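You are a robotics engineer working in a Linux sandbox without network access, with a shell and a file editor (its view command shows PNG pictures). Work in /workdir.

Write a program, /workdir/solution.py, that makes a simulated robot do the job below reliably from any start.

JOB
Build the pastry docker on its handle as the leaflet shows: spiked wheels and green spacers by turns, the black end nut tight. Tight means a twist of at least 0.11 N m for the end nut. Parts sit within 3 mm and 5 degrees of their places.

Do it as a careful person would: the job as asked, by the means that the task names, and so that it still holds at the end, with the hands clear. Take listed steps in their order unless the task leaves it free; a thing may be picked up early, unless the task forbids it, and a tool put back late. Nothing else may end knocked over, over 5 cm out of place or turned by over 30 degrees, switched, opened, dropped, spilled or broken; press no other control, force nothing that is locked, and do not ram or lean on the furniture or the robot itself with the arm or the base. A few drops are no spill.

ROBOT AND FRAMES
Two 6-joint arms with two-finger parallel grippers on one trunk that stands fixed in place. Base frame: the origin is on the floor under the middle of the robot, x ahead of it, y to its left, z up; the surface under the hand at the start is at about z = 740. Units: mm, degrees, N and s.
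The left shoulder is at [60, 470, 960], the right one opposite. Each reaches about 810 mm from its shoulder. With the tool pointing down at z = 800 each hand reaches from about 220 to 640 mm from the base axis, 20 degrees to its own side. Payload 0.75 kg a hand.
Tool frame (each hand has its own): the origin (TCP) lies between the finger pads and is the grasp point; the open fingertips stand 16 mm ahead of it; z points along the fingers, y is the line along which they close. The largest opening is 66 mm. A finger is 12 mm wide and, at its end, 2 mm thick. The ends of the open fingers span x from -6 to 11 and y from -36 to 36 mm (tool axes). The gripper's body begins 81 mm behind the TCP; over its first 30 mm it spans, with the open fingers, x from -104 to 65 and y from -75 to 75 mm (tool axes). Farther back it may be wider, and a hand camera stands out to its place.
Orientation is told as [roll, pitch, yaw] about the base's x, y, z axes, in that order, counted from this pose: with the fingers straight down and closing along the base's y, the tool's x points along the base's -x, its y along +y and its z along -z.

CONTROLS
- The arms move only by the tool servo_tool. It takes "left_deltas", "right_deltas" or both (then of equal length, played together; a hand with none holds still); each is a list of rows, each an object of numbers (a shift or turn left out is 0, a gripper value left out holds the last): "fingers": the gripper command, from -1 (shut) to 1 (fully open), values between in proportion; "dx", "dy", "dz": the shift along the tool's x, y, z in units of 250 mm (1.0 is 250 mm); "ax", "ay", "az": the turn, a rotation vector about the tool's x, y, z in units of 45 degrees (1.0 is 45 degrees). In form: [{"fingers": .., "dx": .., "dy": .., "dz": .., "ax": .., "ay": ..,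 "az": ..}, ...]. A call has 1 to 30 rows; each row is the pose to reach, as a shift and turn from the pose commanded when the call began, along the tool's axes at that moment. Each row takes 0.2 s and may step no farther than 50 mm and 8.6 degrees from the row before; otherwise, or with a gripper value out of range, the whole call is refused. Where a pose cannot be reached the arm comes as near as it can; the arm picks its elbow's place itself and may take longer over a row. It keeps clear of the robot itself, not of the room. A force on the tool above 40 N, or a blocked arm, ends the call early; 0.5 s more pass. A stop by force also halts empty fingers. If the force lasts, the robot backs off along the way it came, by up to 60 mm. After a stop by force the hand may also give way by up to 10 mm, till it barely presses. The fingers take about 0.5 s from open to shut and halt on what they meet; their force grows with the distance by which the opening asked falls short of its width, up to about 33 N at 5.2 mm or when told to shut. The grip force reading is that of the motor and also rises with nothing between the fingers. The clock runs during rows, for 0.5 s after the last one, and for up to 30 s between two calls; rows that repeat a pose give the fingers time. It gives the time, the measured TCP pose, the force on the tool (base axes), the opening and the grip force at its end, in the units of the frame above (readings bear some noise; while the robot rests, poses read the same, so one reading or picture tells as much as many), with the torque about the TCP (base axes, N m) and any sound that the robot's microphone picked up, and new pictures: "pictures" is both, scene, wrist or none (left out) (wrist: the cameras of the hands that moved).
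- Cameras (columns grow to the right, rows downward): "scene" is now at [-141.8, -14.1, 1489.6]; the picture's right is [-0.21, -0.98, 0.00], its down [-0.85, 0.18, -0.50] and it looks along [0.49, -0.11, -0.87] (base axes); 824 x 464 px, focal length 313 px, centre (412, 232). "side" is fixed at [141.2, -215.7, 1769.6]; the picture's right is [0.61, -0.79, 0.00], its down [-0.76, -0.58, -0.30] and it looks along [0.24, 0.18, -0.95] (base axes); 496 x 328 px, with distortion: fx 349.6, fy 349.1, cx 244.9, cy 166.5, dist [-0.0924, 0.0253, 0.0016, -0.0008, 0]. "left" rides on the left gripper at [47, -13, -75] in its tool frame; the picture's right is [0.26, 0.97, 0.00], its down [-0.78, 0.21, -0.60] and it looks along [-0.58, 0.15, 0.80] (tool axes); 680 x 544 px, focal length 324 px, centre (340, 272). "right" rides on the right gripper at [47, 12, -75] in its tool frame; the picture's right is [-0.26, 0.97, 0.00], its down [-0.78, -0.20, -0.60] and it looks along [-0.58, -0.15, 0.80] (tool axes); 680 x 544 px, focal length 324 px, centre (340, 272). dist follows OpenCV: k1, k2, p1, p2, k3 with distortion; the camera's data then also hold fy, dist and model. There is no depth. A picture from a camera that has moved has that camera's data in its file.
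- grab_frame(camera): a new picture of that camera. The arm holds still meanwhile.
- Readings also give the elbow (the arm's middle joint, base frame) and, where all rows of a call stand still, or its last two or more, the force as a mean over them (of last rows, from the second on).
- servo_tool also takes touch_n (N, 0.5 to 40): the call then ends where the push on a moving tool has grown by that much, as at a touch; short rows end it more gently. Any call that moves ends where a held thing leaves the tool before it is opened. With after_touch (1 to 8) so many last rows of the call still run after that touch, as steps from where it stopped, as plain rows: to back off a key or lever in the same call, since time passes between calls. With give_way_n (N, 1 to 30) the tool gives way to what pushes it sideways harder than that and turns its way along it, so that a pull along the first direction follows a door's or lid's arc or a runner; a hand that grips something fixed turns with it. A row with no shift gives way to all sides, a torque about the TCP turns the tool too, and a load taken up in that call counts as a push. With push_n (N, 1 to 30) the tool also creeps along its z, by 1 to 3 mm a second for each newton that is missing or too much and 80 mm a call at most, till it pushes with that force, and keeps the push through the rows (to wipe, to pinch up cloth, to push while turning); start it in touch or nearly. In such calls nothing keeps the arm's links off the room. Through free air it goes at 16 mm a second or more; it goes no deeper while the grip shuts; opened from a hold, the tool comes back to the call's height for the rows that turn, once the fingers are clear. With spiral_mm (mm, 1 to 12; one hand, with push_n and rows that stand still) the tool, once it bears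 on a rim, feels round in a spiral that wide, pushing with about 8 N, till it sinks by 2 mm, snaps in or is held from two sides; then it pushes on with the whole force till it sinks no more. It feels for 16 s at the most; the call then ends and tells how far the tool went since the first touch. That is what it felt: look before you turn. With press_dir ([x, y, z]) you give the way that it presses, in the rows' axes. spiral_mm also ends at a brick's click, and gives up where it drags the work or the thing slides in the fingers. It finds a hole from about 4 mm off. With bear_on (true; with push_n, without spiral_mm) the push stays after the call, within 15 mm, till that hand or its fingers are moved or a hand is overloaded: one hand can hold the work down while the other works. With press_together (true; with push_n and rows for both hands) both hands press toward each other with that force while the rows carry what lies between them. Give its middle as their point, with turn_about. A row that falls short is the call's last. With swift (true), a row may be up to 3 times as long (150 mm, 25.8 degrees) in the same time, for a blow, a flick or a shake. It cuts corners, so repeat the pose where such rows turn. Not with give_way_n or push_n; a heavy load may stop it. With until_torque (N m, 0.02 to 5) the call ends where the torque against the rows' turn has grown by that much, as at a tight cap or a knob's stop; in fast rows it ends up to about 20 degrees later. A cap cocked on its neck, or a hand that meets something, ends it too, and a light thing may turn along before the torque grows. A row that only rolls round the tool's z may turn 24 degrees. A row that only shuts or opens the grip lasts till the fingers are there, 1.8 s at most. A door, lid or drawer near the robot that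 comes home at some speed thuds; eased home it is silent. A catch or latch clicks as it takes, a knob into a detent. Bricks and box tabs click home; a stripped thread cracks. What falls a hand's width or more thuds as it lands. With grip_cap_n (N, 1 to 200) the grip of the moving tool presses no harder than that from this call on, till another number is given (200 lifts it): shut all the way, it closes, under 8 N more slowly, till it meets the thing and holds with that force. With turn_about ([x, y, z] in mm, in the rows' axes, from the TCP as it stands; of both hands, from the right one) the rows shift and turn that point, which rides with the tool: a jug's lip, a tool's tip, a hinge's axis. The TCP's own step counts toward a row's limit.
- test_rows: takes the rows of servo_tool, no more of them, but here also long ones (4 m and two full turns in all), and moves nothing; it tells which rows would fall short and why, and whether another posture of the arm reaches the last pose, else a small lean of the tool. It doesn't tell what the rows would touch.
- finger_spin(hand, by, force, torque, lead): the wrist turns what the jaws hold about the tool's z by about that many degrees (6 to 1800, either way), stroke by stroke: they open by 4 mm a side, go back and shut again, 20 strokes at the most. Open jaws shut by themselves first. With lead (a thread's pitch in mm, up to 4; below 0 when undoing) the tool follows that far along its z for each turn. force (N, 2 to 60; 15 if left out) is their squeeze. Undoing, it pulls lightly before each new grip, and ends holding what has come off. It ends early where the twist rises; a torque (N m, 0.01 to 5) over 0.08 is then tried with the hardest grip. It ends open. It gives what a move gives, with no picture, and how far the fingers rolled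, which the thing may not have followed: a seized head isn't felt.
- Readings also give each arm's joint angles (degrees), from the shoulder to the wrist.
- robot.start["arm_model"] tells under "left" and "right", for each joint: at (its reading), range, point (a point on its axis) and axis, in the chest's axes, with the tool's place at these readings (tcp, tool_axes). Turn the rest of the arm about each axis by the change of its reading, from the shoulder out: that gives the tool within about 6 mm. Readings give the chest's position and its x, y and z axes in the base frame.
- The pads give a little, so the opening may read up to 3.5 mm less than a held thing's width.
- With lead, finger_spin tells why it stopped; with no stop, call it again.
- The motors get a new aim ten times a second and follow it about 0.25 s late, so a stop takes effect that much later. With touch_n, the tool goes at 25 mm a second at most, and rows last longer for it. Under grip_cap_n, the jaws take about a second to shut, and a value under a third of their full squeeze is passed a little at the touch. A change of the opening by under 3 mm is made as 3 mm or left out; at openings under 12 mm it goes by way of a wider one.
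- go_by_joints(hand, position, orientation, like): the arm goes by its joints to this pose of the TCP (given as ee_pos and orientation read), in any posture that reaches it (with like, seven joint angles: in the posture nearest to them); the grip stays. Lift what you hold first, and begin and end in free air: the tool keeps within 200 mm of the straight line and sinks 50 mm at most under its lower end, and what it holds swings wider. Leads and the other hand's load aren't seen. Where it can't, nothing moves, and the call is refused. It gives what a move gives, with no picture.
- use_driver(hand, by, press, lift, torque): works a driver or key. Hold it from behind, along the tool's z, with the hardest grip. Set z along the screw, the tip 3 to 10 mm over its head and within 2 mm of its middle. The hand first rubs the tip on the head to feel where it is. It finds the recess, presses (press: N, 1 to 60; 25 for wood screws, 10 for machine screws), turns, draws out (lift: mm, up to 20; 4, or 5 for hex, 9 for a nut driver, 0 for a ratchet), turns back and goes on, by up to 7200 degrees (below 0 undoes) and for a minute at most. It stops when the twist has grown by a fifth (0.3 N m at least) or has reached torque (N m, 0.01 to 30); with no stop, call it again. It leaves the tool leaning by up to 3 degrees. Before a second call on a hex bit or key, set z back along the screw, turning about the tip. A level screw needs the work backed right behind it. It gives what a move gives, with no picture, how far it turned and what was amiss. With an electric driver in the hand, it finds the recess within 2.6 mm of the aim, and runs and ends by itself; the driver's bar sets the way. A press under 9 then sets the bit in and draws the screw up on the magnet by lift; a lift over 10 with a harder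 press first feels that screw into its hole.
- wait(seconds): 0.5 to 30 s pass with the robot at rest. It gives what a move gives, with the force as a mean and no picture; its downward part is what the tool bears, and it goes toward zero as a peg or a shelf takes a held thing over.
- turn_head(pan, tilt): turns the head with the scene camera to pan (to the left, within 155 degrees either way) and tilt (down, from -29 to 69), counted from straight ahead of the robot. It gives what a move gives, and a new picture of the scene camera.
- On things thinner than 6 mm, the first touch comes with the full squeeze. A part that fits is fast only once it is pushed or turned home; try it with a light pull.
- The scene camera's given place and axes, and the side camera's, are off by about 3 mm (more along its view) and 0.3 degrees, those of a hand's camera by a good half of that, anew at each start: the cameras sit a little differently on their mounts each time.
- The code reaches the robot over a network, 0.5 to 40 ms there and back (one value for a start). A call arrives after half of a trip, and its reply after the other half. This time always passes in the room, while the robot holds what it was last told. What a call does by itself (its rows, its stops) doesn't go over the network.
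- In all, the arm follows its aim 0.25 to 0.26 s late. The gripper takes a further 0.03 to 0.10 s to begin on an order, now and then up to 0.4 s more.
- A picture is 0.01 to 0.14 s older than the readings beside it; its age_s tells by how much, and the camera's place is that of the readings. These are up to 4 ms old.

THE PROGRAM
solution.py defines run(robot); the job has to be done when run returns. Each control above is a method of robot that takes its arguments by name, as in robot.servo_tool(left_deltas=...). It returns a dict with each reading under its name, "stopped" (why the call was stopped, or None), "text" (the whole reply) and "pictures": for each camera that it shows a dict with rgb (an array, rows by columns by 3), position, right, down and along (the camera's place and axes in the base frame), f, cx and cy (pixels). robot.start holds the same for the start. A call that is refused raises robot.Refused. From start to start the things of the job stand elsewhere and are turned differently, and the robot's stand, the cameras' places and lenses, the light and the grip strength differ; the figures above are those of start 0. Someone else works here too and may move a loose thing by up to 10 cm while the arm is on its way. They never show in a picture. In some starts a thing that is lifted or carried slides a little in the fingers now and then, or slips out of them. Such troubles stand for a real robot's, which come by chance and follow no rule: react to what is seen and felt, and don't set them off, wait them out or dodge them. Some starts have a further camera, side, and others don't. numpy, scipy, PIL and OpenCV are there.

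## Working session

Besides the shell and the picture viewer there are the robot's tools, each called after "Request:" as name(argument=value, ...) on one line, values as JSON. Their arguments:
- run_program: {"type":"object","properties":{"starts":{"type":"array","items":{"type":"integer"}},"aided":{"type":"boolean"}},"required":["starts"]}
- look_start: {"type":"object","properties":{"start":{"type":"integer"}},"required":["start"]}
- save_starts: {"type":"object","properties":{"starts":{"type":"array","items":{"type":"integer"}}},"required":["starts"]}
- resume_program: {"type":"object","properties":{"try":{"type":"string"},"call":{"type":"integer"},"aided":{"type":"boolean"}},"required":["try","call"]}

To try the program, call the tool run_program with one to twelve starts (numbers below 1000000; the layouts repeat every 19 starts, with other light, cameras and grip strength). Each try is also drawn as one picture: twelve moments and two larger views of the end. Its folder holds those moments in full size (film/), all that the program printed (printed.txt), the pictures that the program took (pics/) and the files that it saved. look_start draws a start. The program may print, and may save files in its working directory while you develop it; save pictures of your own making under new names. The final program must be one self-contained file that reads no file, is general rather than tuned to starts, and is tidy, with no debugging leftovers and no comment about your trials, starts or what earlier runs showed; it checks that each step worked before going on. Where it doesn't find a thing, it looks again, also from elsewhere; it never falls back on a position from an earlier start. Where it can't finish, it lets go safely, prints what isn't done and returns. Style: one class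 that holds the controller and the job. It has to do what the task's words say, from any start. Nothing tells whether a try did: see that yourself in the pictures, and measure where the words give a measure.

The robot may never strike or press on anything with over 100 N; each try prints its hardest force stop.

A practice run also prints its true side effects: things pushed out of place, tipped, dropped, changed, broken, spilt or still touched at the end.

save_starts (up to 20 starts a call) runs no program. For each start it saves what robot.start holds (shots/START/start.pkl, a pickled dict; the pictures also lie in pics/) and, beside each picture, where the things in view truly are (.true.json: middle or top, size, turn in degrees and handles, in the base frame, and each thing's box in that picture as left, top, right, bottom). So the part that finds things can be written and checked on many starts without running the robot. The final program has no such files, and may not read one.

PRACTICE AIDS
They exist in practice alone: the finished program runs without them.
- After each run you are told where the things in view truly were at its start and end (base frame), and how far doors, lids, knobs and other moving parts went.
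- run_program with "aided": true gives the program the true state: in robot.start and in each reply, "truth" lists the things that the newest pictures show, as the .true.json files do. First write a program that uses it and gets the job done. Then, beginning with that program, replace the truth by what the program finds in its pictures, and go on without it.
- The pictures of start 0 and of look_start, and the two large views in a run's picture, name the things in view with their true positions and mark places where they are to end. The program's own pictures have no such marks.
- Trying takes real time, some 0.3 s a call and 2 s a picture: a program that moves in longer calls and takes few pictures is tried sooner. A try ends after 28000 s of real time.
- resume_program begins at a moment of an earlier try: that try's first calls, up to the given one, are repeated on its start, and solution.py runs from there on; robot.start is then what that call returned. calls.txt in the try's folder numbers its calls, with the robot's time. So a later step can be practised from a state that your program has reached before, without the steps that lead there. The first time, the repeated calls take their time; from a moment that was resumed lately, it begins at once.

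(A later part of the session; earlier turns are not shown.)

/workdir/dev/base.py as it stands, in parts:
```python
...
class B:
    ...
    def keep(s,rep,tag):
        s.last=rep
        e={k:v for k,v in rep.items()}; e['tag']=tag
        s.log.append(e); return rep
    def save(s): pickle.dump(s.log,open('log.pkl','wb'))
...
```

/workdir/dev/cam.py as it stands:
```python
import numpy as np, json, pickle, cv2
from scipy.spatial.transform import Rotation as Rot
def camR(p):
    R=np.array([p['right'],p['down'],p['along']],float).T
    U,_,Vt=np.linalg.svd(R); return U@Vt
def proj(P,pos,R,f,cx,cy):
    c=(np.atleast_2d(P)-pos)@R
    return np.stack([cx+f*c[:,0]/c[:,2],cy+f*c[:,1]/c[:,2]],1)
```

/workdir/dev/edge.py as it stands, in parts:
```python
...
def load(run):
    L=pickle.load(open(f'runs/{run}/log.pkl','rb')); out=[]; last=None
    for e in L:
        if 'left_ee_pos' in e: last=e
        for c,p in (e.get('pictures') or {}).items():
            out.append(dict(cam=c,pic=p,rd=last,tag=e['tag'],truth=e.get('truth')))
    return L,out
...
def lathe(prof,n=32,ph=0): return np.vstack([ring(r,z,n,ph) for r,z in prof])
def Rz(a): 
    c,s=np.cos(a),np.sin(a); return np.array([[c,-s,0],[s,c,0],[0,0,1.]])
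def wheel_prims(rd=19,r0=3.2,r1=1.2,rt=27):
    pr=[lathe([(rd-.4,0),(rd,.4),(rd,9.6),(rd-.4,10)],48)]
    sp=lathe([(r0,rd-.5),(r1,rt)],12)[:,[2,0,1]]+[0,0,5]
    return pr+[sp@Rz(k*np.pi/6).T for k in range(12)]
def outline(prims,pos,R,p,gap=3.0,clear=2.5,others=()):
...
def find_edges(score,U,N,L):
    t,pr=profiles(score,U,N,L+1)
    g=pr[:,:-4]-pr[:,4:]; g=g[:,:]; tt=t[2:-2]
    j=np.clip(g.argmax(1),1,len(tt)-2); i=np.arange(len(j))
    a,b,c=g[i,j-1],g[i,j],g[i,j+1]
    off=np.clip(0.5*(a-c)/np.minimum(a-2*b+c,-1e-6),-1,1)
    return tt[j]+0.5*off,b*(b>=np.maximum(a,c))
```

View /workdir/pics/a.png

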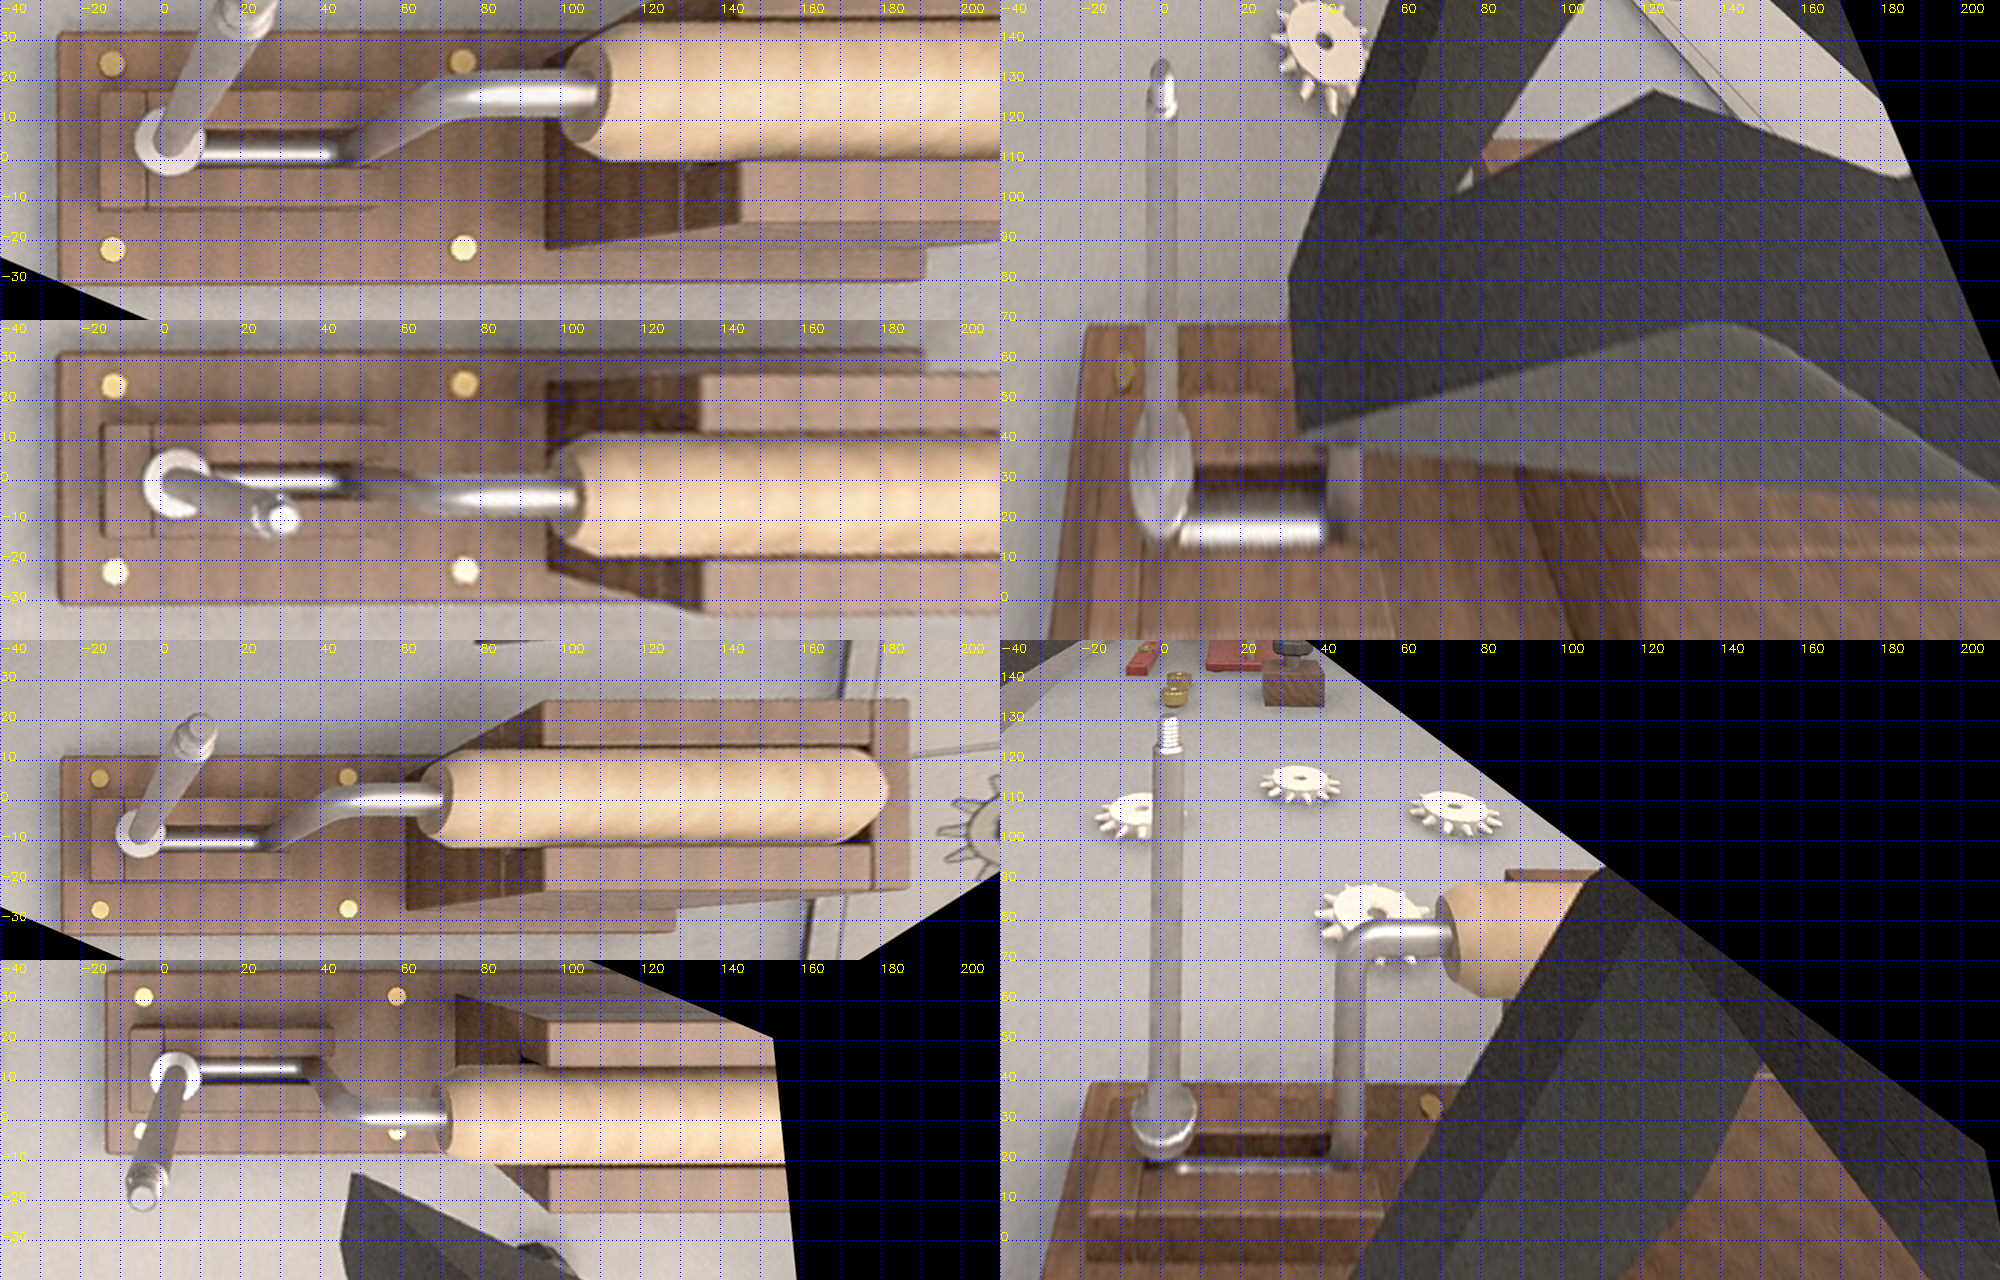

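```bash
cd /workdir; cat >> dev/edge.py <<'E'
def box(u0,u1,w,z0,z1,c=0.0):
    return np.array([[u,v,z] for u in(u0,u1) for v in(-w,w) for z in(z0,z1)],float)
def blob(score,u,rad):
    w=int(rad*1.5+5); x0,y0=int(u[0])-w,int(u[1])-w
    if x0<0 or y0<0 or x0+2*w>=score.shape[1] or y0+2*w>=score.shape[0]: return None
    s=score[y0:y0+2*w+1,x0:x0+2*w+1]
    d=cv2.GaussianBlur(s,(0,0),rad*.6)-cv2.GaussianBlur(s,(0,0),rad*1.5)
    Y,X=np.mgrid[:2*w+1,:2*w+1]; d[np.hypot(X-w,Y-w)>5]=-1e9
    j,i=np.unravel_index(d.argmax(),d.shape); r=np.hypot(X-i,Y-j)
    bg=np.median(s[(r>rad*1.4)&(r<rad*1.4+2)]); fg=np.median(s[r<max(1.1,rad*.5)])
    if fg-bg<12: return None
    wgt=np.clip((s-bg)/(fg-bg)*2-.5,0,1)*(r<rad*1.5+1)
    return np.array([(wgt*X).sum(),(wgt*Y).sum()])/wgt.sum()+[x0+.5,y0+.5],wgt.sum()
E
cat > dev/t5.py <<'E'
import sys; sys.path.insert(0,'dev')
from edge import *
from scipy.optimize import least_squares
from scipy.sparse import lil_matrix
from scipy import ndimage as ni
L,_=load('003_start0'); T=L[0]['truth']
V=pickle.load(open('dev/V3.pkl','rb'))
fm=cv2.imread('pics/b.png',0)>0
parts=[t for t in T if t['name'] in('spiked wheel','green spacer')]
G=dict(cx=396.2,cy=-145,cyaw=4.,u0=-26,u1=191,w=31,z1=10,b0=96,b1=187,bw=23.5,bz=80,s0=-12,s1=76,sw=23,sz=10.3,rd=19,r0=3.2,r1=1.2,rt=27,rs=9.5,tu=0.,tv=0.,tz=133)
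for i,t in enumerate(parts): G[f'x{i}'],G[f'y{i}'],G[f'a{i}']=t['centre'][0],t['centre'][1],t['yaw']
G0=dict(G); keys=list(G)
def model(G):
    M=[]
    for i,t in enumerate(parts):
        rs=G['rs']
        pr=wheel_prims(G['rd'],G['r0'],G['r1'],G['rt']) if 'wheel' in t['name'] else [lathe([(rs-.4,0),(rs,.4),(rs,9.6),(rs-.4,10)])]
        M.append([q@Rz(np.radians(G[f'a{i}'])).T+[G[f'x{i}'],G[f'y{i}'],740] for q in pr])
    W=lambda q:np.array(q)@Rz(np.radians(G['cyaw'])).T+[G['cx'],G['cy'],740]
    M.append([W(box(G['u0'],G['u1'],G['w'],0,G['z1'])),W(box(G['b0'],G['b1'],G['bw'],10,G['bz']))])
    M.append([W([[u,v,G['sz']] for u in(G['s0'],G['s1']) for v in(-G['sw'],G['sw'])]+[[G['tu'],G['tv'],G['tz']]])])
    oth=[W(lathe([(12,72),(12,177)],16)[:,[2,0,1]]+[0,0,77]),W(lathe([(4,20),(4,133)],16)),W(lathe([(4,20),(4,80)],16)+[47,0,0]),W(lathe([(4,45),(4,75)],16)[:,[2,0,1]]+[0,0,77])]
    return M,oth
def flat(M): return np.vstack([q for m in M for q in m])
# start poses for weak views
for n in (4,7,8,12): V[n]['R']=Rot.from_rotvec([5.2,-0.4,-3.6],degrees=True).as_matrix()@camR(V[n]['pic']); V[n]['pos']=V[n]['pic']['position']+[-3,5,2.7]
V[17]['R']=Rot.from_rotvec([4.03,-1.5,-4.8],degrees=True).as_matrix()@camR(V[17]['pic']); V[17]['pos']=V[17]['pic']['position']+[-4.6,1.2,-8.7]
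for Ls in (6,4,3,2,2):
    M,oth=model(G); offs=np.cumsum([0]+[len(q) for m in M for q in m]); first=np.cumsum([0]+[len(m) for m in M]); F=flat(M)
    obs=[]
    for n,v in enumerate(V):
        p=v['pic']; rgb=p['rgb'].astype(np.float32); lum=rgb.mean(2); pos,R=v['pos'],v['R']
        A=[];UU=[];NN=[]
        for i,m in enumerate(M[:-1]):
            cr=i==len(parts)
            Pp,Uu,Nn,K,I=outline(m,pos,R,p,gap=3 if cr else 2,clear=2,others=oth if cr else M[-2]+oth)
            ok=~fm[Uu[:,1].astype(int),Uu[:,0].astype(int)]
            if ok.sum()<10: continue
            d,st=find_edges(-rgb[...,2] if cr else lum if 'wheel' in parts[i]['name'] else -rgb[...,0],Uu[ok],Nn[ok],Ls); g=st>10
            I=I.copy(); I[:,:2]+=offs[first[i]+K][:,None]
            A.append(I[ok][g]);UU.append((Uu[ok]+d[:,None]*Nn[ok])[g]);NN.append(Nn[ok][g])
        for k,P in enumerate(M[-1][0]):
            u=proj(P,pos,R,p['f'],p['cx'],p['cy'])[0]; rad=(3 if k<4 else 2)*p['f']/((P-pos)@R[:,2])
            b=blob(rgb[...,1],u,rad)
            if b is None or fm[int(u[1]),int(u[0])] or (k==4 and n in(11,15,16,17,18)): continue
            if not 0.6<b[1]/(np.pi*rad*rad)<1.6: continue
            j=offs[first[-2]]+k
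            for nn in np.eye(2): A.append([[j,j,0]]);UU.append(b[0][None]);NN.append(nn[None]*4)
        obs.append(tuple(map(np.vstack,(A,UU,NN))))
    def unpack(x):
        g=dict(zip(keys,x[:len(keys)])); c=x[len(keys):].reshape(-1,6)
        return g,[(v['pos']+d[3:],Rot.from_rotvec(d[:3],degrees=True).as_matrix()@v['R']) for v,d in zip(V,c)]
    sig=np.array([0.1 if k[0] in'xy' else 0.1 if k[0]=='a' else 1.0 for k in keys])
    def res(x):
        g,C=unpack(x); F=flat(model(g)[0]); r=[]
        for (I,U,N),c,v in zip(obs,C,V):
            p=v['pic']; P=F[I[:,0].astype(int)]*(1-I[:,2:])+F[I[:,1].astype(int)]*I[:,2:]
            r.append(((proj(P,*c,p['f'],p['cx'],p['cy'])-U)*N).sum(1))
        return np.concatenate(r+[(x[:len(keys)]-[G0[k] for k in keys])/sig])
    x=np.r_[[G[k] for k in keys],np.zeros(6*len(V))]
    for it in range(3):
        r=res(x); J=np.stack([(res(x+1e-4*e)-r)/1e-4 for e in np.eye(len(x))],1)
        w=1/(1+(r/(.3*Ls))**2); w[-len(keys):]=1
        x=x-np.linalg.solve(J.T@(J*w[:,None])+1e-3*np.eye(len(x)),J.T@(w*r))
    G,C=unpack(x)
    for v,c in zip(V,C): v['pos'],v['R']=c
    print(Ls,np.median(abs(r)))
print({k:round(float(v),2) for k,v in G.items()})
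for n,v in enumerate(V):
    p=v['pic']; print(n,len(obs[n][0]),np.round(Rot.from_matrix(v['R']@camR(p).T).as_rotvec(degrees=True),2),np.round(v['pos']-p['position'],1),v['rd']['right_joint angles'],v['rd']['right_wrist_force'])
pickle.dump(V,open('dev/V5.pkl','wb'))
E
time python3 dev/t5.py
```

```text
6 0.2390808392214724
4 0.219751732721048
3 0.2065162132948501
2 0.19599443158027918
2 0.19174488257123457
{'cx': 396.48, 'cy': -145.56, 'cyaw': 4.3, 'u0': -25.97, 'u1': 191.35, 'w': 31.99, 'z1': 10.09, 'b0': 96.49, 'b1': 186.99, 'bw': 24.16, 'bz': 80.78, 's0': -12.14, 's1': 75.15, 'sw': 23.15, 'sz': 11.79, 'rd': 18.86, 'r0': 2.89, 'r1': 1.01, 'rt': 26.83, 'rs': 9.5, 'tu': 0.37, 'tv': 0.08, 'tz': 131.82, 'x0': 302.89, 'y0': -153.46, 'a0': -118.15, 'x1': 451.08, 'y1': -366.95, 'a1': 100.0, 'x2': 344.05, 'y2': 58.96, 'a2': -77.01, 'x3': 264.96, 'y3': -281.81, 'a3': 55.0, 'x4': 469.28, 'y4': -26.05, 'a4': 113.14, 'x5': 462.22, 'y5': -303.91, 'a5': -73.0, 'x6': 440.92, 'y6': 111.2, 'a6': -140.82, 'x7': 380.63, 'y7': -329.9, 'a7': -133.0, 'x8': 533.96, 'y8': 79.94, 'a8': 93.06}
0 636 [ 5.37  0.39 -2.45] [-4.5  4.7  3.7] [50.2, 7.4, 0.0, 77.1, -0.1, 96.1, 50.1] [-0.9, -0.6, -0.1]
1 733 [ 5.18 -0.1  -2.93] [-3.6  3.6  2.9] [43.9, 21.5, 0.0, 70.6, 0.1, 87.9, 43.6] [-4.2, -3.6, 0.3]
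2 747 [ 5.32 -0.28 -3.41] [-3.   4.4  3. ] [43.9, 23.2, 0.0, 77.6, 0.1, 78.6, 44.0] [1.4, -0.5, 4.6]
3 746 [ 5.32 -0.32 -3.46] [-3.1  4.4  2.9] [43.9, 23.3, 0.0, 78.3, 0.1, 78.3, 44.1] [-0.3, -0.2, 2.2]
4 619 [ 5.25 -0.37 -3.74] [-3.3  4.9  2.7] [44.1, 25.0, 0.0, 82.0, -0.3, 73.2, 44.1] [1.3, -0.1, 3.3]
5 727 [ 5.19 -0.61 -3.68] [-2.7  3.9  2.3] [41.7, 29.3, 0.0, 75.8, 0.3, 75.3, 41.3] [-8.2, -6.4, -1.6]
6 738 [ 5.25 -0.15 -3.67] [-3.1  5.2  2.8] [46.2, 29.3, 0.0, 75.6, 0.1, 75.3, 46.5] [-6.7, -6.5, -0.2]
7 698 [ 5.19 -0.2  -3.94] [-2.8  5.8  3.3] [46.5, 22.9, 0.0, 88.0, 0.0, 70.6, 46.7] [8.0, 7.7, -0.3]
8 538 [ 5.13 -0.68 -3.77] [-3.2  5.2  2.3] [41.4, 21.2, 0.0, 88.3, 0.1, 70.6, 41.2] [8.7, 7.3, -0.6]
9 729 [ 5.29 -0.36 -3.69] [-3.1  4.5  2.9] [43.7, 22.8, 0.0, 83.1, 0.2, 72.4, 43.5] [-7.4, -6.1, -1.8]
10 607 [ 5.18 -0.45 -3.79] [-4.7  5.9 -0.4] [44.0, 25.0, 0.0, 82.3, -0.1, 72.7, -0.9] [-6.1, -6.3, 0.0]
11 834 [ 5.31 -0.46 -4.02] [-6.5  5.4 -2.7] [44.1, 25.2, 0.0, 82.0, -0.2, 72.8, -45.8] [-1.6, -1.8, 1.3]
12 629 [ 5.3  -0.32 -3.76] [-2.1  3.   5.8] [44.0, 25.2, 0.0, 82.2, -0.1, 72.6, 88.4] [3.8, 2.9, 2.2]
13 514 [ 5.44 -0.53 -3.74] [-3.9  1.4  7.1] [44.0, 25.2, 0.0, 82.2, 0.1, 72.6, 133.9] [2.6, 2.9, 2.1]
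14 616 [ 5.21 -0.43 -3.86] [-3.   4.9  2.7] [43.8, 25.2, 0.0, 81.2, 0.3, 74.9, 44.0] [0.1, 0.1, -4.1]
15 655 [ 4.18 -1.51 -4.41] [-6.5  3.5 -4.5] [32.1, 30.2, 0.0, 74.4, 13.4, 95.4, -59.0] [-7.5, -3.0, -0.6]
16 552 [ 3.37 -2.31 -4.86] [-7.4  2.7 -5.6] [26.5, 39.1, 0.0, 77.4, 14.7, 94.7, -66.6] [0.1, -0.2, 1.8]
17 588 [ 3.39 -2.48 -4.7 ] [-8.4  1.3 -7.5] [22.8, 46.3, 0.0, 67.7, 13.1, 99.4, -69.1] [-8.4, -3.1, 1.6]
18 673 [ 5.07 -1.12 -3.94] [-4.7  4.9 -1.3] [37.6, 18.7, 0.0, 91.9, 0.1, 71.2, -7.3] [8.1, 6.3, -0.9]
19 668 [ 5.87  1.49 -2.43] [-8.2  6.6  4. ] [57.5, 10.6, 0.0, 104.5, -27.7, 53.1, 71.8] [4.9, 5.4, -0.2]
20 865 [ 4.5  -1.05 -1.13] [-4.3 11.8 -0. ] [34.3, 55.7, 0.0, 18.5, 16.3, 123.8, 40.9] [-1.3, -0.6, 0.8]
real	0m10.214s
user	0m11.429s
sys	0m0.215s
```

```bash
cd /workdir; cat > dev/kin.py <<'E'
import numpy as np
from scipy.spatial.transform import Rotation as Rot
J=[0,1,3,4,5,6]
R0=np.diag([-1.,1.,-1.])
def rpy2R(o): return Rot.from_euler('xyz',o,degrees=True).as_matrix()@R0
class Arm:
    def __init__(s,start,h):
        m=start['arm_model'][h]; C=np.array(start['chest axes']).T; c=np.array(start['chest position'])
        s.at=np.array(m['at'])[J]; s.pt=np.array(m['point'])[J]@C.T+c; s.ax=np.array(m['axis'])[J]@C.T; s.ax/=np.linalg.norm(s.ax,axis=1)[:,None]
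        s.tcp=C@m['tcp']+c; s.R=C@np.array(m['tool_axes']).T
    def fk(s,q):
        R=np.eye(3); t=np.zeros(3); A=[];P=[]
        for a,p,d in zip(s.ax,s.pt,np.asarray(q)-s.at):
            A.append(R@a);P.append(R@p+t)
            r=Rot.from_rotvec(a*d,degrees=True).as_matrix(); t=t+R@(p-r@p); R=R@r
        return R@s.tcp+t,R@s.R,np.array(A),np.array(P)
    def jac(s,q):
        p,R,A,P=s.fk(q); return np.vstack([np.cross(A,p-P).T*np.pi/180,A.T])
    def ik(s,p,R,q):
        q=np.array(q,float)
        for _ in range(8):
            p0,R0_,_,_=s.fk(q); e=np.r_[p-p0,Rot.from_matrix(R@R0_.T).as_rotvec(degrees=True)]
            q+=np.linalg.solve(s.jac(q),e)
        return q
E
cat > dev/t6.py <<'E'
import sys; sys.path.insert(0,'dev')
from edge import *
from kin import *
from scipy.optimize import least_squares
np.set_printoptions(suppress=True,linewidth=200,precision=2)
L,_=load('003_start0'); V=pickle.load(open('dev/V5.pkl','rb')); arm=Arm(L[0],'right')
D=[]
for v in V:
    rd=v['rd']; q=np.array(rd['right_joint angles'])[J]; p,R,A,P=arm.fk(q); Rr=rpy2R(rd['right_orientation']); pr=np.array(rd['right_ee_pos'])
    print(p-pr,Rot.from_matrix(R@Rr.T).as_rotvec(degrees=True), Rr.T@(v['pic']['position']-pr), (Rr.T@camR(v['pic'])).ravel().round(3))
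    q=arm.ik(pr,Rr,q); D.append((q,v))
def pred(x,q,v,flex):
    p,R,A,P=arm.fk(q); cp=R.T@(v['pic']['position']-p); cR=R.T@camR(v['pic'])
    dq=x[:6].copy()
    if flex:
        g=np.array([0,0,-1.]); com=p-R[:,2]*120
        m=[(P[2]*.5+P[1]*.5,.8,2),(P[2]*.5+P[4]*.5,.8,4),(com,1.,6)]
        tau=np.array([sum(w*np.cross(c-P[j],g)@A[j] for c,w,k in m if j<k) for j in range(6)])/1000
        dq+=x[12:18]*tau
    p,R,_,_=arm.fk(q+dq)
    return p+R@(cp+x[6:9]),R@Rot.from_rotvec(x[9:12],degrees=True).as_matrix()@cR
for flex in (0,1):
    def res(x):
        r=[]
        for q,v in D:
            p,R=pred(x,q,v,flex); r.append(np.r_[(v['pos']-p)/.4,Rot.from_matrix(v['R']@R.T).as_rotvec(degrees=True)/.1])
        return np.r_[np.ravel(r),x[:6]/3,x[6:9]/1.5,x[9:12]/.2,x[12:]/10]
    r=least_squares(res,np.zeros(18),loss='soft_l1'); print(r.x); print(r.fun[:6*len(D)].reshape(-1,6)*[.4,.4,.4,.1,.1,.1])
E
python3 dev/t6.py
```

```text
[ 0.11  0.34 -0.15] [-0.02 -0.04  0.12] [ 48.22  13.56 -75.57] [-0.26 -0.78 -0.58  0.97 -0.2  -0.15  0.   -0.6   0.8 ]
[ 0.15 -0.15 -0.25] [-0.02 -0.08  0.03] [ 48.09  13.5  -75.29] [-0.26 -0.78 -0.58  0.97 -0.2  -0.15  0.   -0.6   0.8 ]
[-0.67  0.   -0.48] [-0.01  0.09  0.01] [ 48.39  13.39 -75.51] [-0.26 -0.78 -0.58  0.97 -0.21 -0.15  0.   -0.6   0.8 ]
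[-0.3   0.13 -0.1 ] [ 0.05 -0.05 -0.09] [ 48.15  13.36 -75.38] [-0.26 -0.78 -0.58  0.97 -0.21 -0.15  0.   -0.6   0.8 ]
[-0.15 -0.39  0.36] [ 0.06 -0.   -0.08] [ 47.95  12.96 -75.38] [-0.26 -0.78 -0.58  0.97 -0.21 -0.15 -0.   -0.6   0.8 ]
[-0.04  0.68  0.48] [ 0.06 -0.05 -0.05] [ 47.99  13.72 -75.51] [-0.26 -0.78 -0.58  0.97 -0.2  -0.15  0.   -0.6   0.8 ]
[-0.27 -0.41 -0.32] [ 0.03  0.06 -0.1 ] [ 48.2   13.12 -75.84] [-0.26 -0.78 -0.58  0.97 -0.21 -0.15 -0.   -0.6   0.8 ]
[ 0.36 -0.44 -0.33] [ 0.01 -0.02 -0.08] [ 48.37  13.19 -75.43] [-0.26 -0.78 -0.58  0.97 -0.2  -0.15  0.   -0.6   0.8 ]
[-0.12 -0.03  0.36] [ 0.01 -0.11 -0.  ] [ 47.94  13.18 -75.53] [-0.26 -0.78 -0.58  0.97 -0.2  -0.15  0.   -0.6   0.8 ]
[-0.62 -0.07 -0.27] [ 0.02  0.05 -0.04] [ 48.1   13.4  -75.44] [-0.26 -0.78 -0.58  0.97 -0.21 -0.15  0.   -0.6   0.8 ]
[ 0.2  -0.46 -0.34] [ 0.04 -0.03 -0.04] [ 48.25  13.08 -75.42] [-0.26 -0.78 -0.58  0.97 -0.21 -0.15 -0.   -0.6   0.8 ]
[-0.18 -0.27 -0.18] [-0.08 -0.03 -0.01] [ 48.42  13.18 -75.62] [-0.26 -0.78 -0.58  0.97 -0.2  -0.15  0.   -0.6   0.8 ]
[ 0.09 -0.41 -0.28] [ 0.05  0.04 -0.04] [ 48.25  13.38 -75.47] [-0.26 -0.78 -0.58  0.97 -0.2  -0.15 -0.   -0.6   0.8 ]
[-0.24  0.24 -0.28] [ 0.03 -0.03 -0.  ] [ 48.2   13.47 -75.52] [-0.26 -0.78 -0.58  0.97 -0.21 -0.15 -0.   -0.6   0.8 ]
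[ 0.26 -0.34  0.29] [ 0.11 -0.01 -0.06] [ 48.23  13.   -75.58] [-0.26 -0.78 -0.58  0.97 -0.21 -0.15  0.   -0.6   0.8 ]
[-0.54 -0.15 -0.04] [ 0.02 -0.01 -0.09] [ 48.25  13.55 -75.36] [-0.26 -0.78 -0.58  0.97 -0.21 -0.15 -0.   -0.6   0.8 ]
[-0.1   0.06  0.19] [ 0.02 -0.01 -0.06] [ 48.31  13.28 -75.4 ] [-0.26 -0.78 -0.58  0.97 -0.21 -0.15 -0.   -0.6   0.8 ]
[-0.15 -0.27 -0.47] [-0.08 -0.04 -0.01] [ 48.06  13.1  -75.63] [-0.26 -0.78 -0.58  0.97 -0.21 -0.15  0.   -0.6   0.8 ]
[-0.21  0.22  0.16] [ 0.07 -0.04 -0.  ] [ 48.12  13.53 -75.36] [-0.26 -0.78 -0.58  0.97 -0.21 -0.15  0.   -0.6   0.8 ]
[0.05 0.21 0.13] [ 0.05 -0.02  0.04] [ 48.14  13.1  -75.43] [-0.26 -0.78 -0.58  0.97 -0.2  -0.15  0.   -0.6   0.8 ]
[-0.33 -0.37 -0.34] [-0.03  0.06 -0.  ] [ 47.94  13.04 -75.22] [-0.26 -0.78 -0.57  0.97 -0.2  -0.15  0.   -0.59  0.8 ]
[-0.4  -2.1   2.57  3.78 -4.5   2.07  0.21 -0.88  2.72  0.15 -0.04  0.02  0.    0.    0.    0.    0.    0.  ]
[[ 0.46  1.39  3.38  0.03  0.05 -0.16]
 [-0.05 -1.    0.47 -0.18  0.14 -0.12]
 [ 0.26 -0.46  0.15  0.    0.01 -0.05]
 [ 0.15 -0.4   0.13  0.02 -0.   -0.05]
 [-0.21  0.06 -0.12  0.02 -0.   -0.01]
 [-0.26 -1.36 -1.13 -0.02 -0.03 -0.02]
 [-0.37  0.24 -0.99 -0.01 -0.01 -0.05]
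 [ 0.62  1.25  0.76  0.06  0.03  0.05]
 [ 0.06  0.36  0.17 -0.02 -0.02  0.15]
 [ 0.02 -0.33 -0.03  0.01 -0.02  0.  ]
 [ 0.1   1.05  0.19 -0.11  0.03 -0.03]
 [-0.54  1.85 -0.04 -0.09  0.05 -0.26]
 [-0.49 -0.62 -0.12  0.05 -0.06 -0.  ]
 [-2.48 -0.38  0.55  0.1  -0.33  0.02]
 [ 0.14  0.   -0.09  0.02 -0.01 -0.13]
 [ 0.1  -1.62 -2.18  0.08  0.01  0.03]
 [-0.69 -2.74 -3.85  0.27 -0.07  0.16]
 [-2.88 -4.51 -6.12  0.31  0.    0.07]
 [ 0.63 -0.07  0.99 -0.02  0.04  0.04]
 [-1.92  4.46  2.98 -0.22 -0.2  -0.24]
 [-4.4   5.84 -5.86 -0.04 -0.3   1.43]]
[-0.39 -4.1   5.21  3.75 -4.37  2.09  0.17 -0.99  3.26  0.1  -0.02  0.02  0.    2.51 -6.78 -1.   17.69  0.  ]
[[ 1.35  2.49  0.29 -0.37  0.37 -0.16]
 [-0.12 -1.06 -0.27 -0.27  0.23 -0.13]
 [ 0.15 -0.55 -0.18 -0.04  0.04 -0.06]
 [ 0.05 -0.48 -0.14 -0.02  0.02 -0.06]
 [-0.2   0.09  0.09  0.03 -0.04 -0.02]
 [-0.35 -1.44 -0.19  0.04 -0.12 -0.03]
 [-0.46  0.15 -0.05  0.06 -0.1  -0.06]
 [ 0.81  1.46  0.72  0.05  0.03  0.03]
 [ 0.22  0.52 -0.23 -0.05 -0.01  0.14]
 [ 0.04 -0.31 -0.32 -0.   -0.03 -0.01]
 [ 0.05  1.03  0.34 -0.07 -0.04 -0.04]
 [-0.62  1.73  0.11 -0.01 -0.02 -0.28]
 [-0.37 -0.6   0.15  0.08 -0.06 -0.01]
 [-2.3  -0.45  0.84  0.15 -0.31  0.01]
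 [ 0.13 -0.    0.15  0.02 -0.03 -0.14]
 [-0.13 -2.11 -0.47  0.04  0.15  0.12]
 [ 0.14 -2.73 -0.34  0.36 -0.02  0.31]
 [-2.12 -4.61 -1.51  0.43 -0.    0.22]
 [ 0.8   0.1   0.27 -0.08  0.1   0.03]
 [-2.04  5.1   0.67 -0.32 -0.05 -0.16]
 [-5.31  4.83 -0.31  0.11 -0.6   1.55]]
```

```bash
cd /workdir; cat > dev/e2.py <<'E'
def run(robot):
    b=B(robot); rng=np.random.default_rng(int(robot.start['left_ee_pos'][0]*10))
    cmd={h:[np.zeros(3),np.eye(3)] for h in('left','right')}
    arms={h:Arm(robot.start,h) for h in cmd}
    for h in cmd: cmd[h]=[np.array(robot.start[h+'_ee_pos']),rpy2R(robot.start[h+'_orientation'])]
    def go(tg,hold=0,n=None):
        kw={}; D={}
        for h,(p,R) in tg.items():
            p0,Rc=cmd[h]; D[h]=(Rc.T@(p-p0),Rot.from_matrix(Rc.T@R).as_rotvec(degrees=True))
        n=n or int(max(max(1,np.ceil(np.linalg.norm(d)/25),np.ceil(np.linalg.norm(w)/6)) for d,w in D.values()))
        for h,(d,w) in D.items():
            kw[h+'_deltas']=[{k:float(v) for k,v in zip(('dx','dy','dz','ax','ay','az'),np.r_[d/250,w/45]*min(i,n)/n)} for i in range(1,n+1+hold)]
            cmd[h]=list(tg[h])
        rep=robot.servo_tool(**kw); b.keep(rep,'m'); b.log[-1]['cmd']={h:tuple(cmd[h]) for h in cmd}; b.log[-1]['n']=(n,hold); b.log[-1].pop('truth',None)
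        if rep['stopped']: print(rep['text'])
    try:
        home={'right':np.array([380,-170,970.]),'left':np.array([380,170,970.])}
        go({h:(home[h],R0) for h in home},2)
        q0={h:arms[h].ik(home[h],R0,arms[h].at) for h in home}
        # slow sweeps of every joint
        seq=list(np.r_[0:3:.25,3:-3:-.25,-3:0.01:.5])
        for a in seq:
            go({h:arms[h].fk(q0[h]+a*np.array([1,.6,-1,1,1,1]))[:2] for h in home})
        for k in range(50):
            s=rng.choice([.3,1,2.5])
            go({h:arms[h].fk(q0[h]+rng.normal(size=6)*s*[1,.5,.5,1,1,1])[:2] for h in home},hold=int(rng.choice([0,0,2])))
            if k%5==0:
                rep=robot.wait(seconds=3); b.keep(rep,'w'); b.log[-1]['cmd']={h:tuple(cmd[h]) for h in cmd}; b.log[-1]['n']=(0,0)
    finally:
        b.save()
E
cat dev/base.py dev/kin.py dev/e2.py > solution.py
```

```text
(no output)
```

Request:
run_program(starts=[0,1,2], aided=true)

```text
start 0: the program ran to its end; ended at 119 s after 104 calls; force stops 0; side effects: none; picture: runs/004_start0/film.png
truly, at the start (base frame, mm): spiked wheel middle [303.0, -153.0, 745.0], turned -118.0 degrees; green spacer middle [451.0, -367.0, 745.0], turned 100.0 degrees; spiked wheel middle [344.0, 59.0, 745.0], turned -77.0 degrees; green spacer middle [265.0, -282.0, 745.0], turned 55.0 degrees; spiked wheel middle [469.0, -26.0, 745.0], turned 113.0 degrees; green spacer middle [462.0, -304.0, 745.0], turned -73.0 degrees; spiked wheel middle [441.0, 111.0, 745.0], turned -141.0 degrees; green spacer middle [381.0, -330.0, 745.0], turned -133.0 degrees; spiked wheel middle [534.0, 80.0, 745.0], turned 93.0 degrees; end nut middle [529.0, -215.0, 748.0], turned -48.0 degrees; large thumb nut middle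 [324.0, 290.0, 748.0], turned -86.0 degrees; docker handle middle [480.0, -140.0, 812.0], turned -86.0 degrees; screw spindle middle [441.0, 329.0, 774.0], turned -86.0 degrees; spindle block middle [441.0, 329.0, 757.0], turned -86.0 degrees; large thumb nut middle [319.0, 350.0, 748.0], turned -86.0 degrees
truly, at the end (base frame, mm): spiked wheel middle [303.0, -153.0, 745.0], turned -118.0 degrees; green spacer middle [451.0, -367.0, 745.0], turned 100.0 degrees; spiked wheel middle [344.0, 59.0, 745.0], turned -77.0 degrees; green spacer middle [265.0, -282.0, 745.0], turned 55.0 degrees; spiked wheel middle [469.0, -26.0, 745.0], turned 113.0 degrees; green spacer middle [462.0, -304.0, 745.0], turned -73.0 degrees; spiked wheel middle [441.0, 111.0, 745.0], turned -141.0 degrees; green spacer middle [381.0, -330.0, 745.0], turned -133.0 degrees; spiked wheel middle [534.0, 80.0, 745.0], turned 93.0 degrees; end nut middle [529.0, -215.0, 748.0], turned -48.0 degrees; docker handle middle [480.0, -140.0, 812.0], turned -86.0 degrees; screw spindle middle [441.0, 329.0, 774.0], turned -86.0 degrees; large thumb nut middle [324.0, 290.0, 748.0], turned -86.0 degrees; spindle block middle [441.0, 329.0, 757.0], turned -86.0 degrees; large thumb nut middle [319.0, 350.0, 748.0], turned -86.0 degrees; press stand middle [388.0, 505.0, 820.0], turned -86.0 degrees

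start 1: the program ran to its end; ended at 122 s after 104 calls; force stops 0; side effects: none; picture: runs/004_start1/film.png
truly, at the start (base frame, mm): spiked wheel middle [250.0, -32.0, 745.0], turned -128.0 degrees; green spacer middle [291.0, -214.0, 745.0], turned 69.0 degrees; spiked wheel middle [336.0, 144.0, 745.0], turned -43.0 degrees; green spacer middle [339.0, -227.0, 745.0], turned -13.0 degrees; spiked wheel middle [428.0, 5.0, 745.0], turned -111.0 degrees; green spacer middle [510.0, -212.0, 745.0], turned 87.0 degrees; spiked wheel middle [451.0, 119.0, 745.0], turned -16.0 degrees; green spacer middle [238.0, -252.0, 745.0], turned 126.0 degrees; spiked wheel middle [531.0, 45.0, 745.0], turned -87.0 degrees; end nut middle [433.0, -223.0, 748.0], turned -71.0 degrees; docker handle middle [444.0, -118.0, 812.0], turned -95.0 degrees; large thumb nut middle [358.0, 331.0, 748.0], turned -95.0 degrees; docker leaflet middle [715.0, -142.0, 873.0], turned -98.0 degrees; screw spindle middle [480.0, 351.0, 774.0], turned -95.0 degrees; large thumb nut middle [363.0, 391.0, 748.0], turned -95.0 degrees
truly, at the end (base frame, mm): spiked wheel middle [250.0, -32.0, 745.0], turned -128.0 degrees; green spacer middle [291.0, -214.0, 745.0], turned 69.0 degrees; spiked wheel middle [336.0, 144.0, 745.0], turned -43.0 degrees; green spacer middle [339.0, -227.0, 745.0], turned -13.0 degrees; spiked wheel middle [428.0, 5.0, 745.0], turned -111.0 degrees; green spacer middle [510.0, -212.0, 745.0], turned 87.0 degrees; spiked wheel middle [451.0, 119.0, 745.0], turned -16.0 degrees; green spacer middle [238.0, -252.0, 745.0], turned 126.0 degrees; spiked wheel middle [531.0, 45.0, 745.0], turned -87.0 degrees; end nut middle [433.0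, -223.0, 748.0], turned -71.0 degrees; docker handle middle [444.0, -118.0, 812.0], turned -95.0 degrees; screw spindle middle [480.0, 351.0, 774.0], turned -95.0 degrees; large thumb nut middle [358.0, 331.0, 748.0], turned -95.0 degrees; spindle block middle [480.0, 351.0, 757.0], turned -95.0 degrees; large thumb nut middle [363.0, 391.0, 748.0], turned -95.0 degrees; docker leaflet middle [715.0, -142.0, 873.0], turned -98.0 degrees

start 2: the program ran to its end; ended at 117 s after 104 calls; force stops 0; side effects: none; picture: runs/004_start2/film.png
truly, at the start (base frame, mm): spiked wheel middle [296.0, -36.0, 745.0], turned -126.0 degrees; green spacer middle [298.0, -167.0, 745.0], turned -52.0 degrees; spiked wheel middle [312.0, 86.0, 745.0], turned -66.0 degrees; green spacer middle [396.0, -351.0, 745.0], turned 146.0 degrees; spiked wheel middle [397.0, -31.0, 745.0], turned -52.0 degrees; green spacer middle [352.0, -248.0, 745.0], turned -14.0 degrees; spiked wheel middle [453.0, 63.0, 745.0], turned 112.0 degrees; green spacer middle [398.0, -252.0, 745.0], turned 108.0 degrees; spiked wheel middle [504.0, -44.0, 745.0], turned 39.0 degrees; end nut middle [500.0, -334.0, 748.0], turned 171.0 degrees; docker handle middle [452.0, -156.0, 812.0], turned -95.0 degrees; large thumb nut middle [366.0, 293.0, 748.0], turned -95.0 degrees; screw spindle middle [488.0, 313.0, 774.0], turned -95.0 degrees; large thumb nut middle [371.0, 353.0, 748.0], turned -95.0 degrees; spindle block middle [488.0, 313.0, 757.0], turned -95.0 degrees; docker leaflet middle [688.0, -130.0, 873.0], turned -92.0 degrees
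truly, at the end (base frame, mm): spiked wheel middle [296.0, -36.0, 745.0], turned -126.0 degrees; green spacer middle [298.0, -167.0, 745.0], turned -52.0 degrees; spiked wheel middle [312.0, 86.0, 745.0], turned -66.0 degrees; green spacer middle [396.0, -351.0, 745.0], turned 146.0 degrees; spiked wheel middle [397.0, -31.0, 745.0], turned -52.0 degrees; green spacer middle [352.0, -248.0, 745.0], turned -14.0 degrees; spiked wheel middle [453.0, 63.0, 745.0], turned 112.0 degrees; green spacer middle [398.0, -252.0, 745.0], turned 108.0 degrees; spiked wheel middle [504.0, -44.0, 745.0], turned 39.0 degrees; end nut middle [500.0, -334.0, 748.0], turned 171.0 degrees; docker handle middle [452.0, -156.0, 812.0], turned -95.0 degrees; screw spindle middle [488.0, 313.0, 774.0], turned -95.0 degrees; large thumb nut middle [366.0, 293.0, 748.0], turned -95.0 degrees; spindle block middle [488.0, 313.0, 757.0], turned -95.0 degrees; large thumb nut middle [371.0, 353.0, 748.0], turned -95.0 degrees; docker leaflet middle [688.0, -130.0, 873.0], turned -92.0 degrees
```

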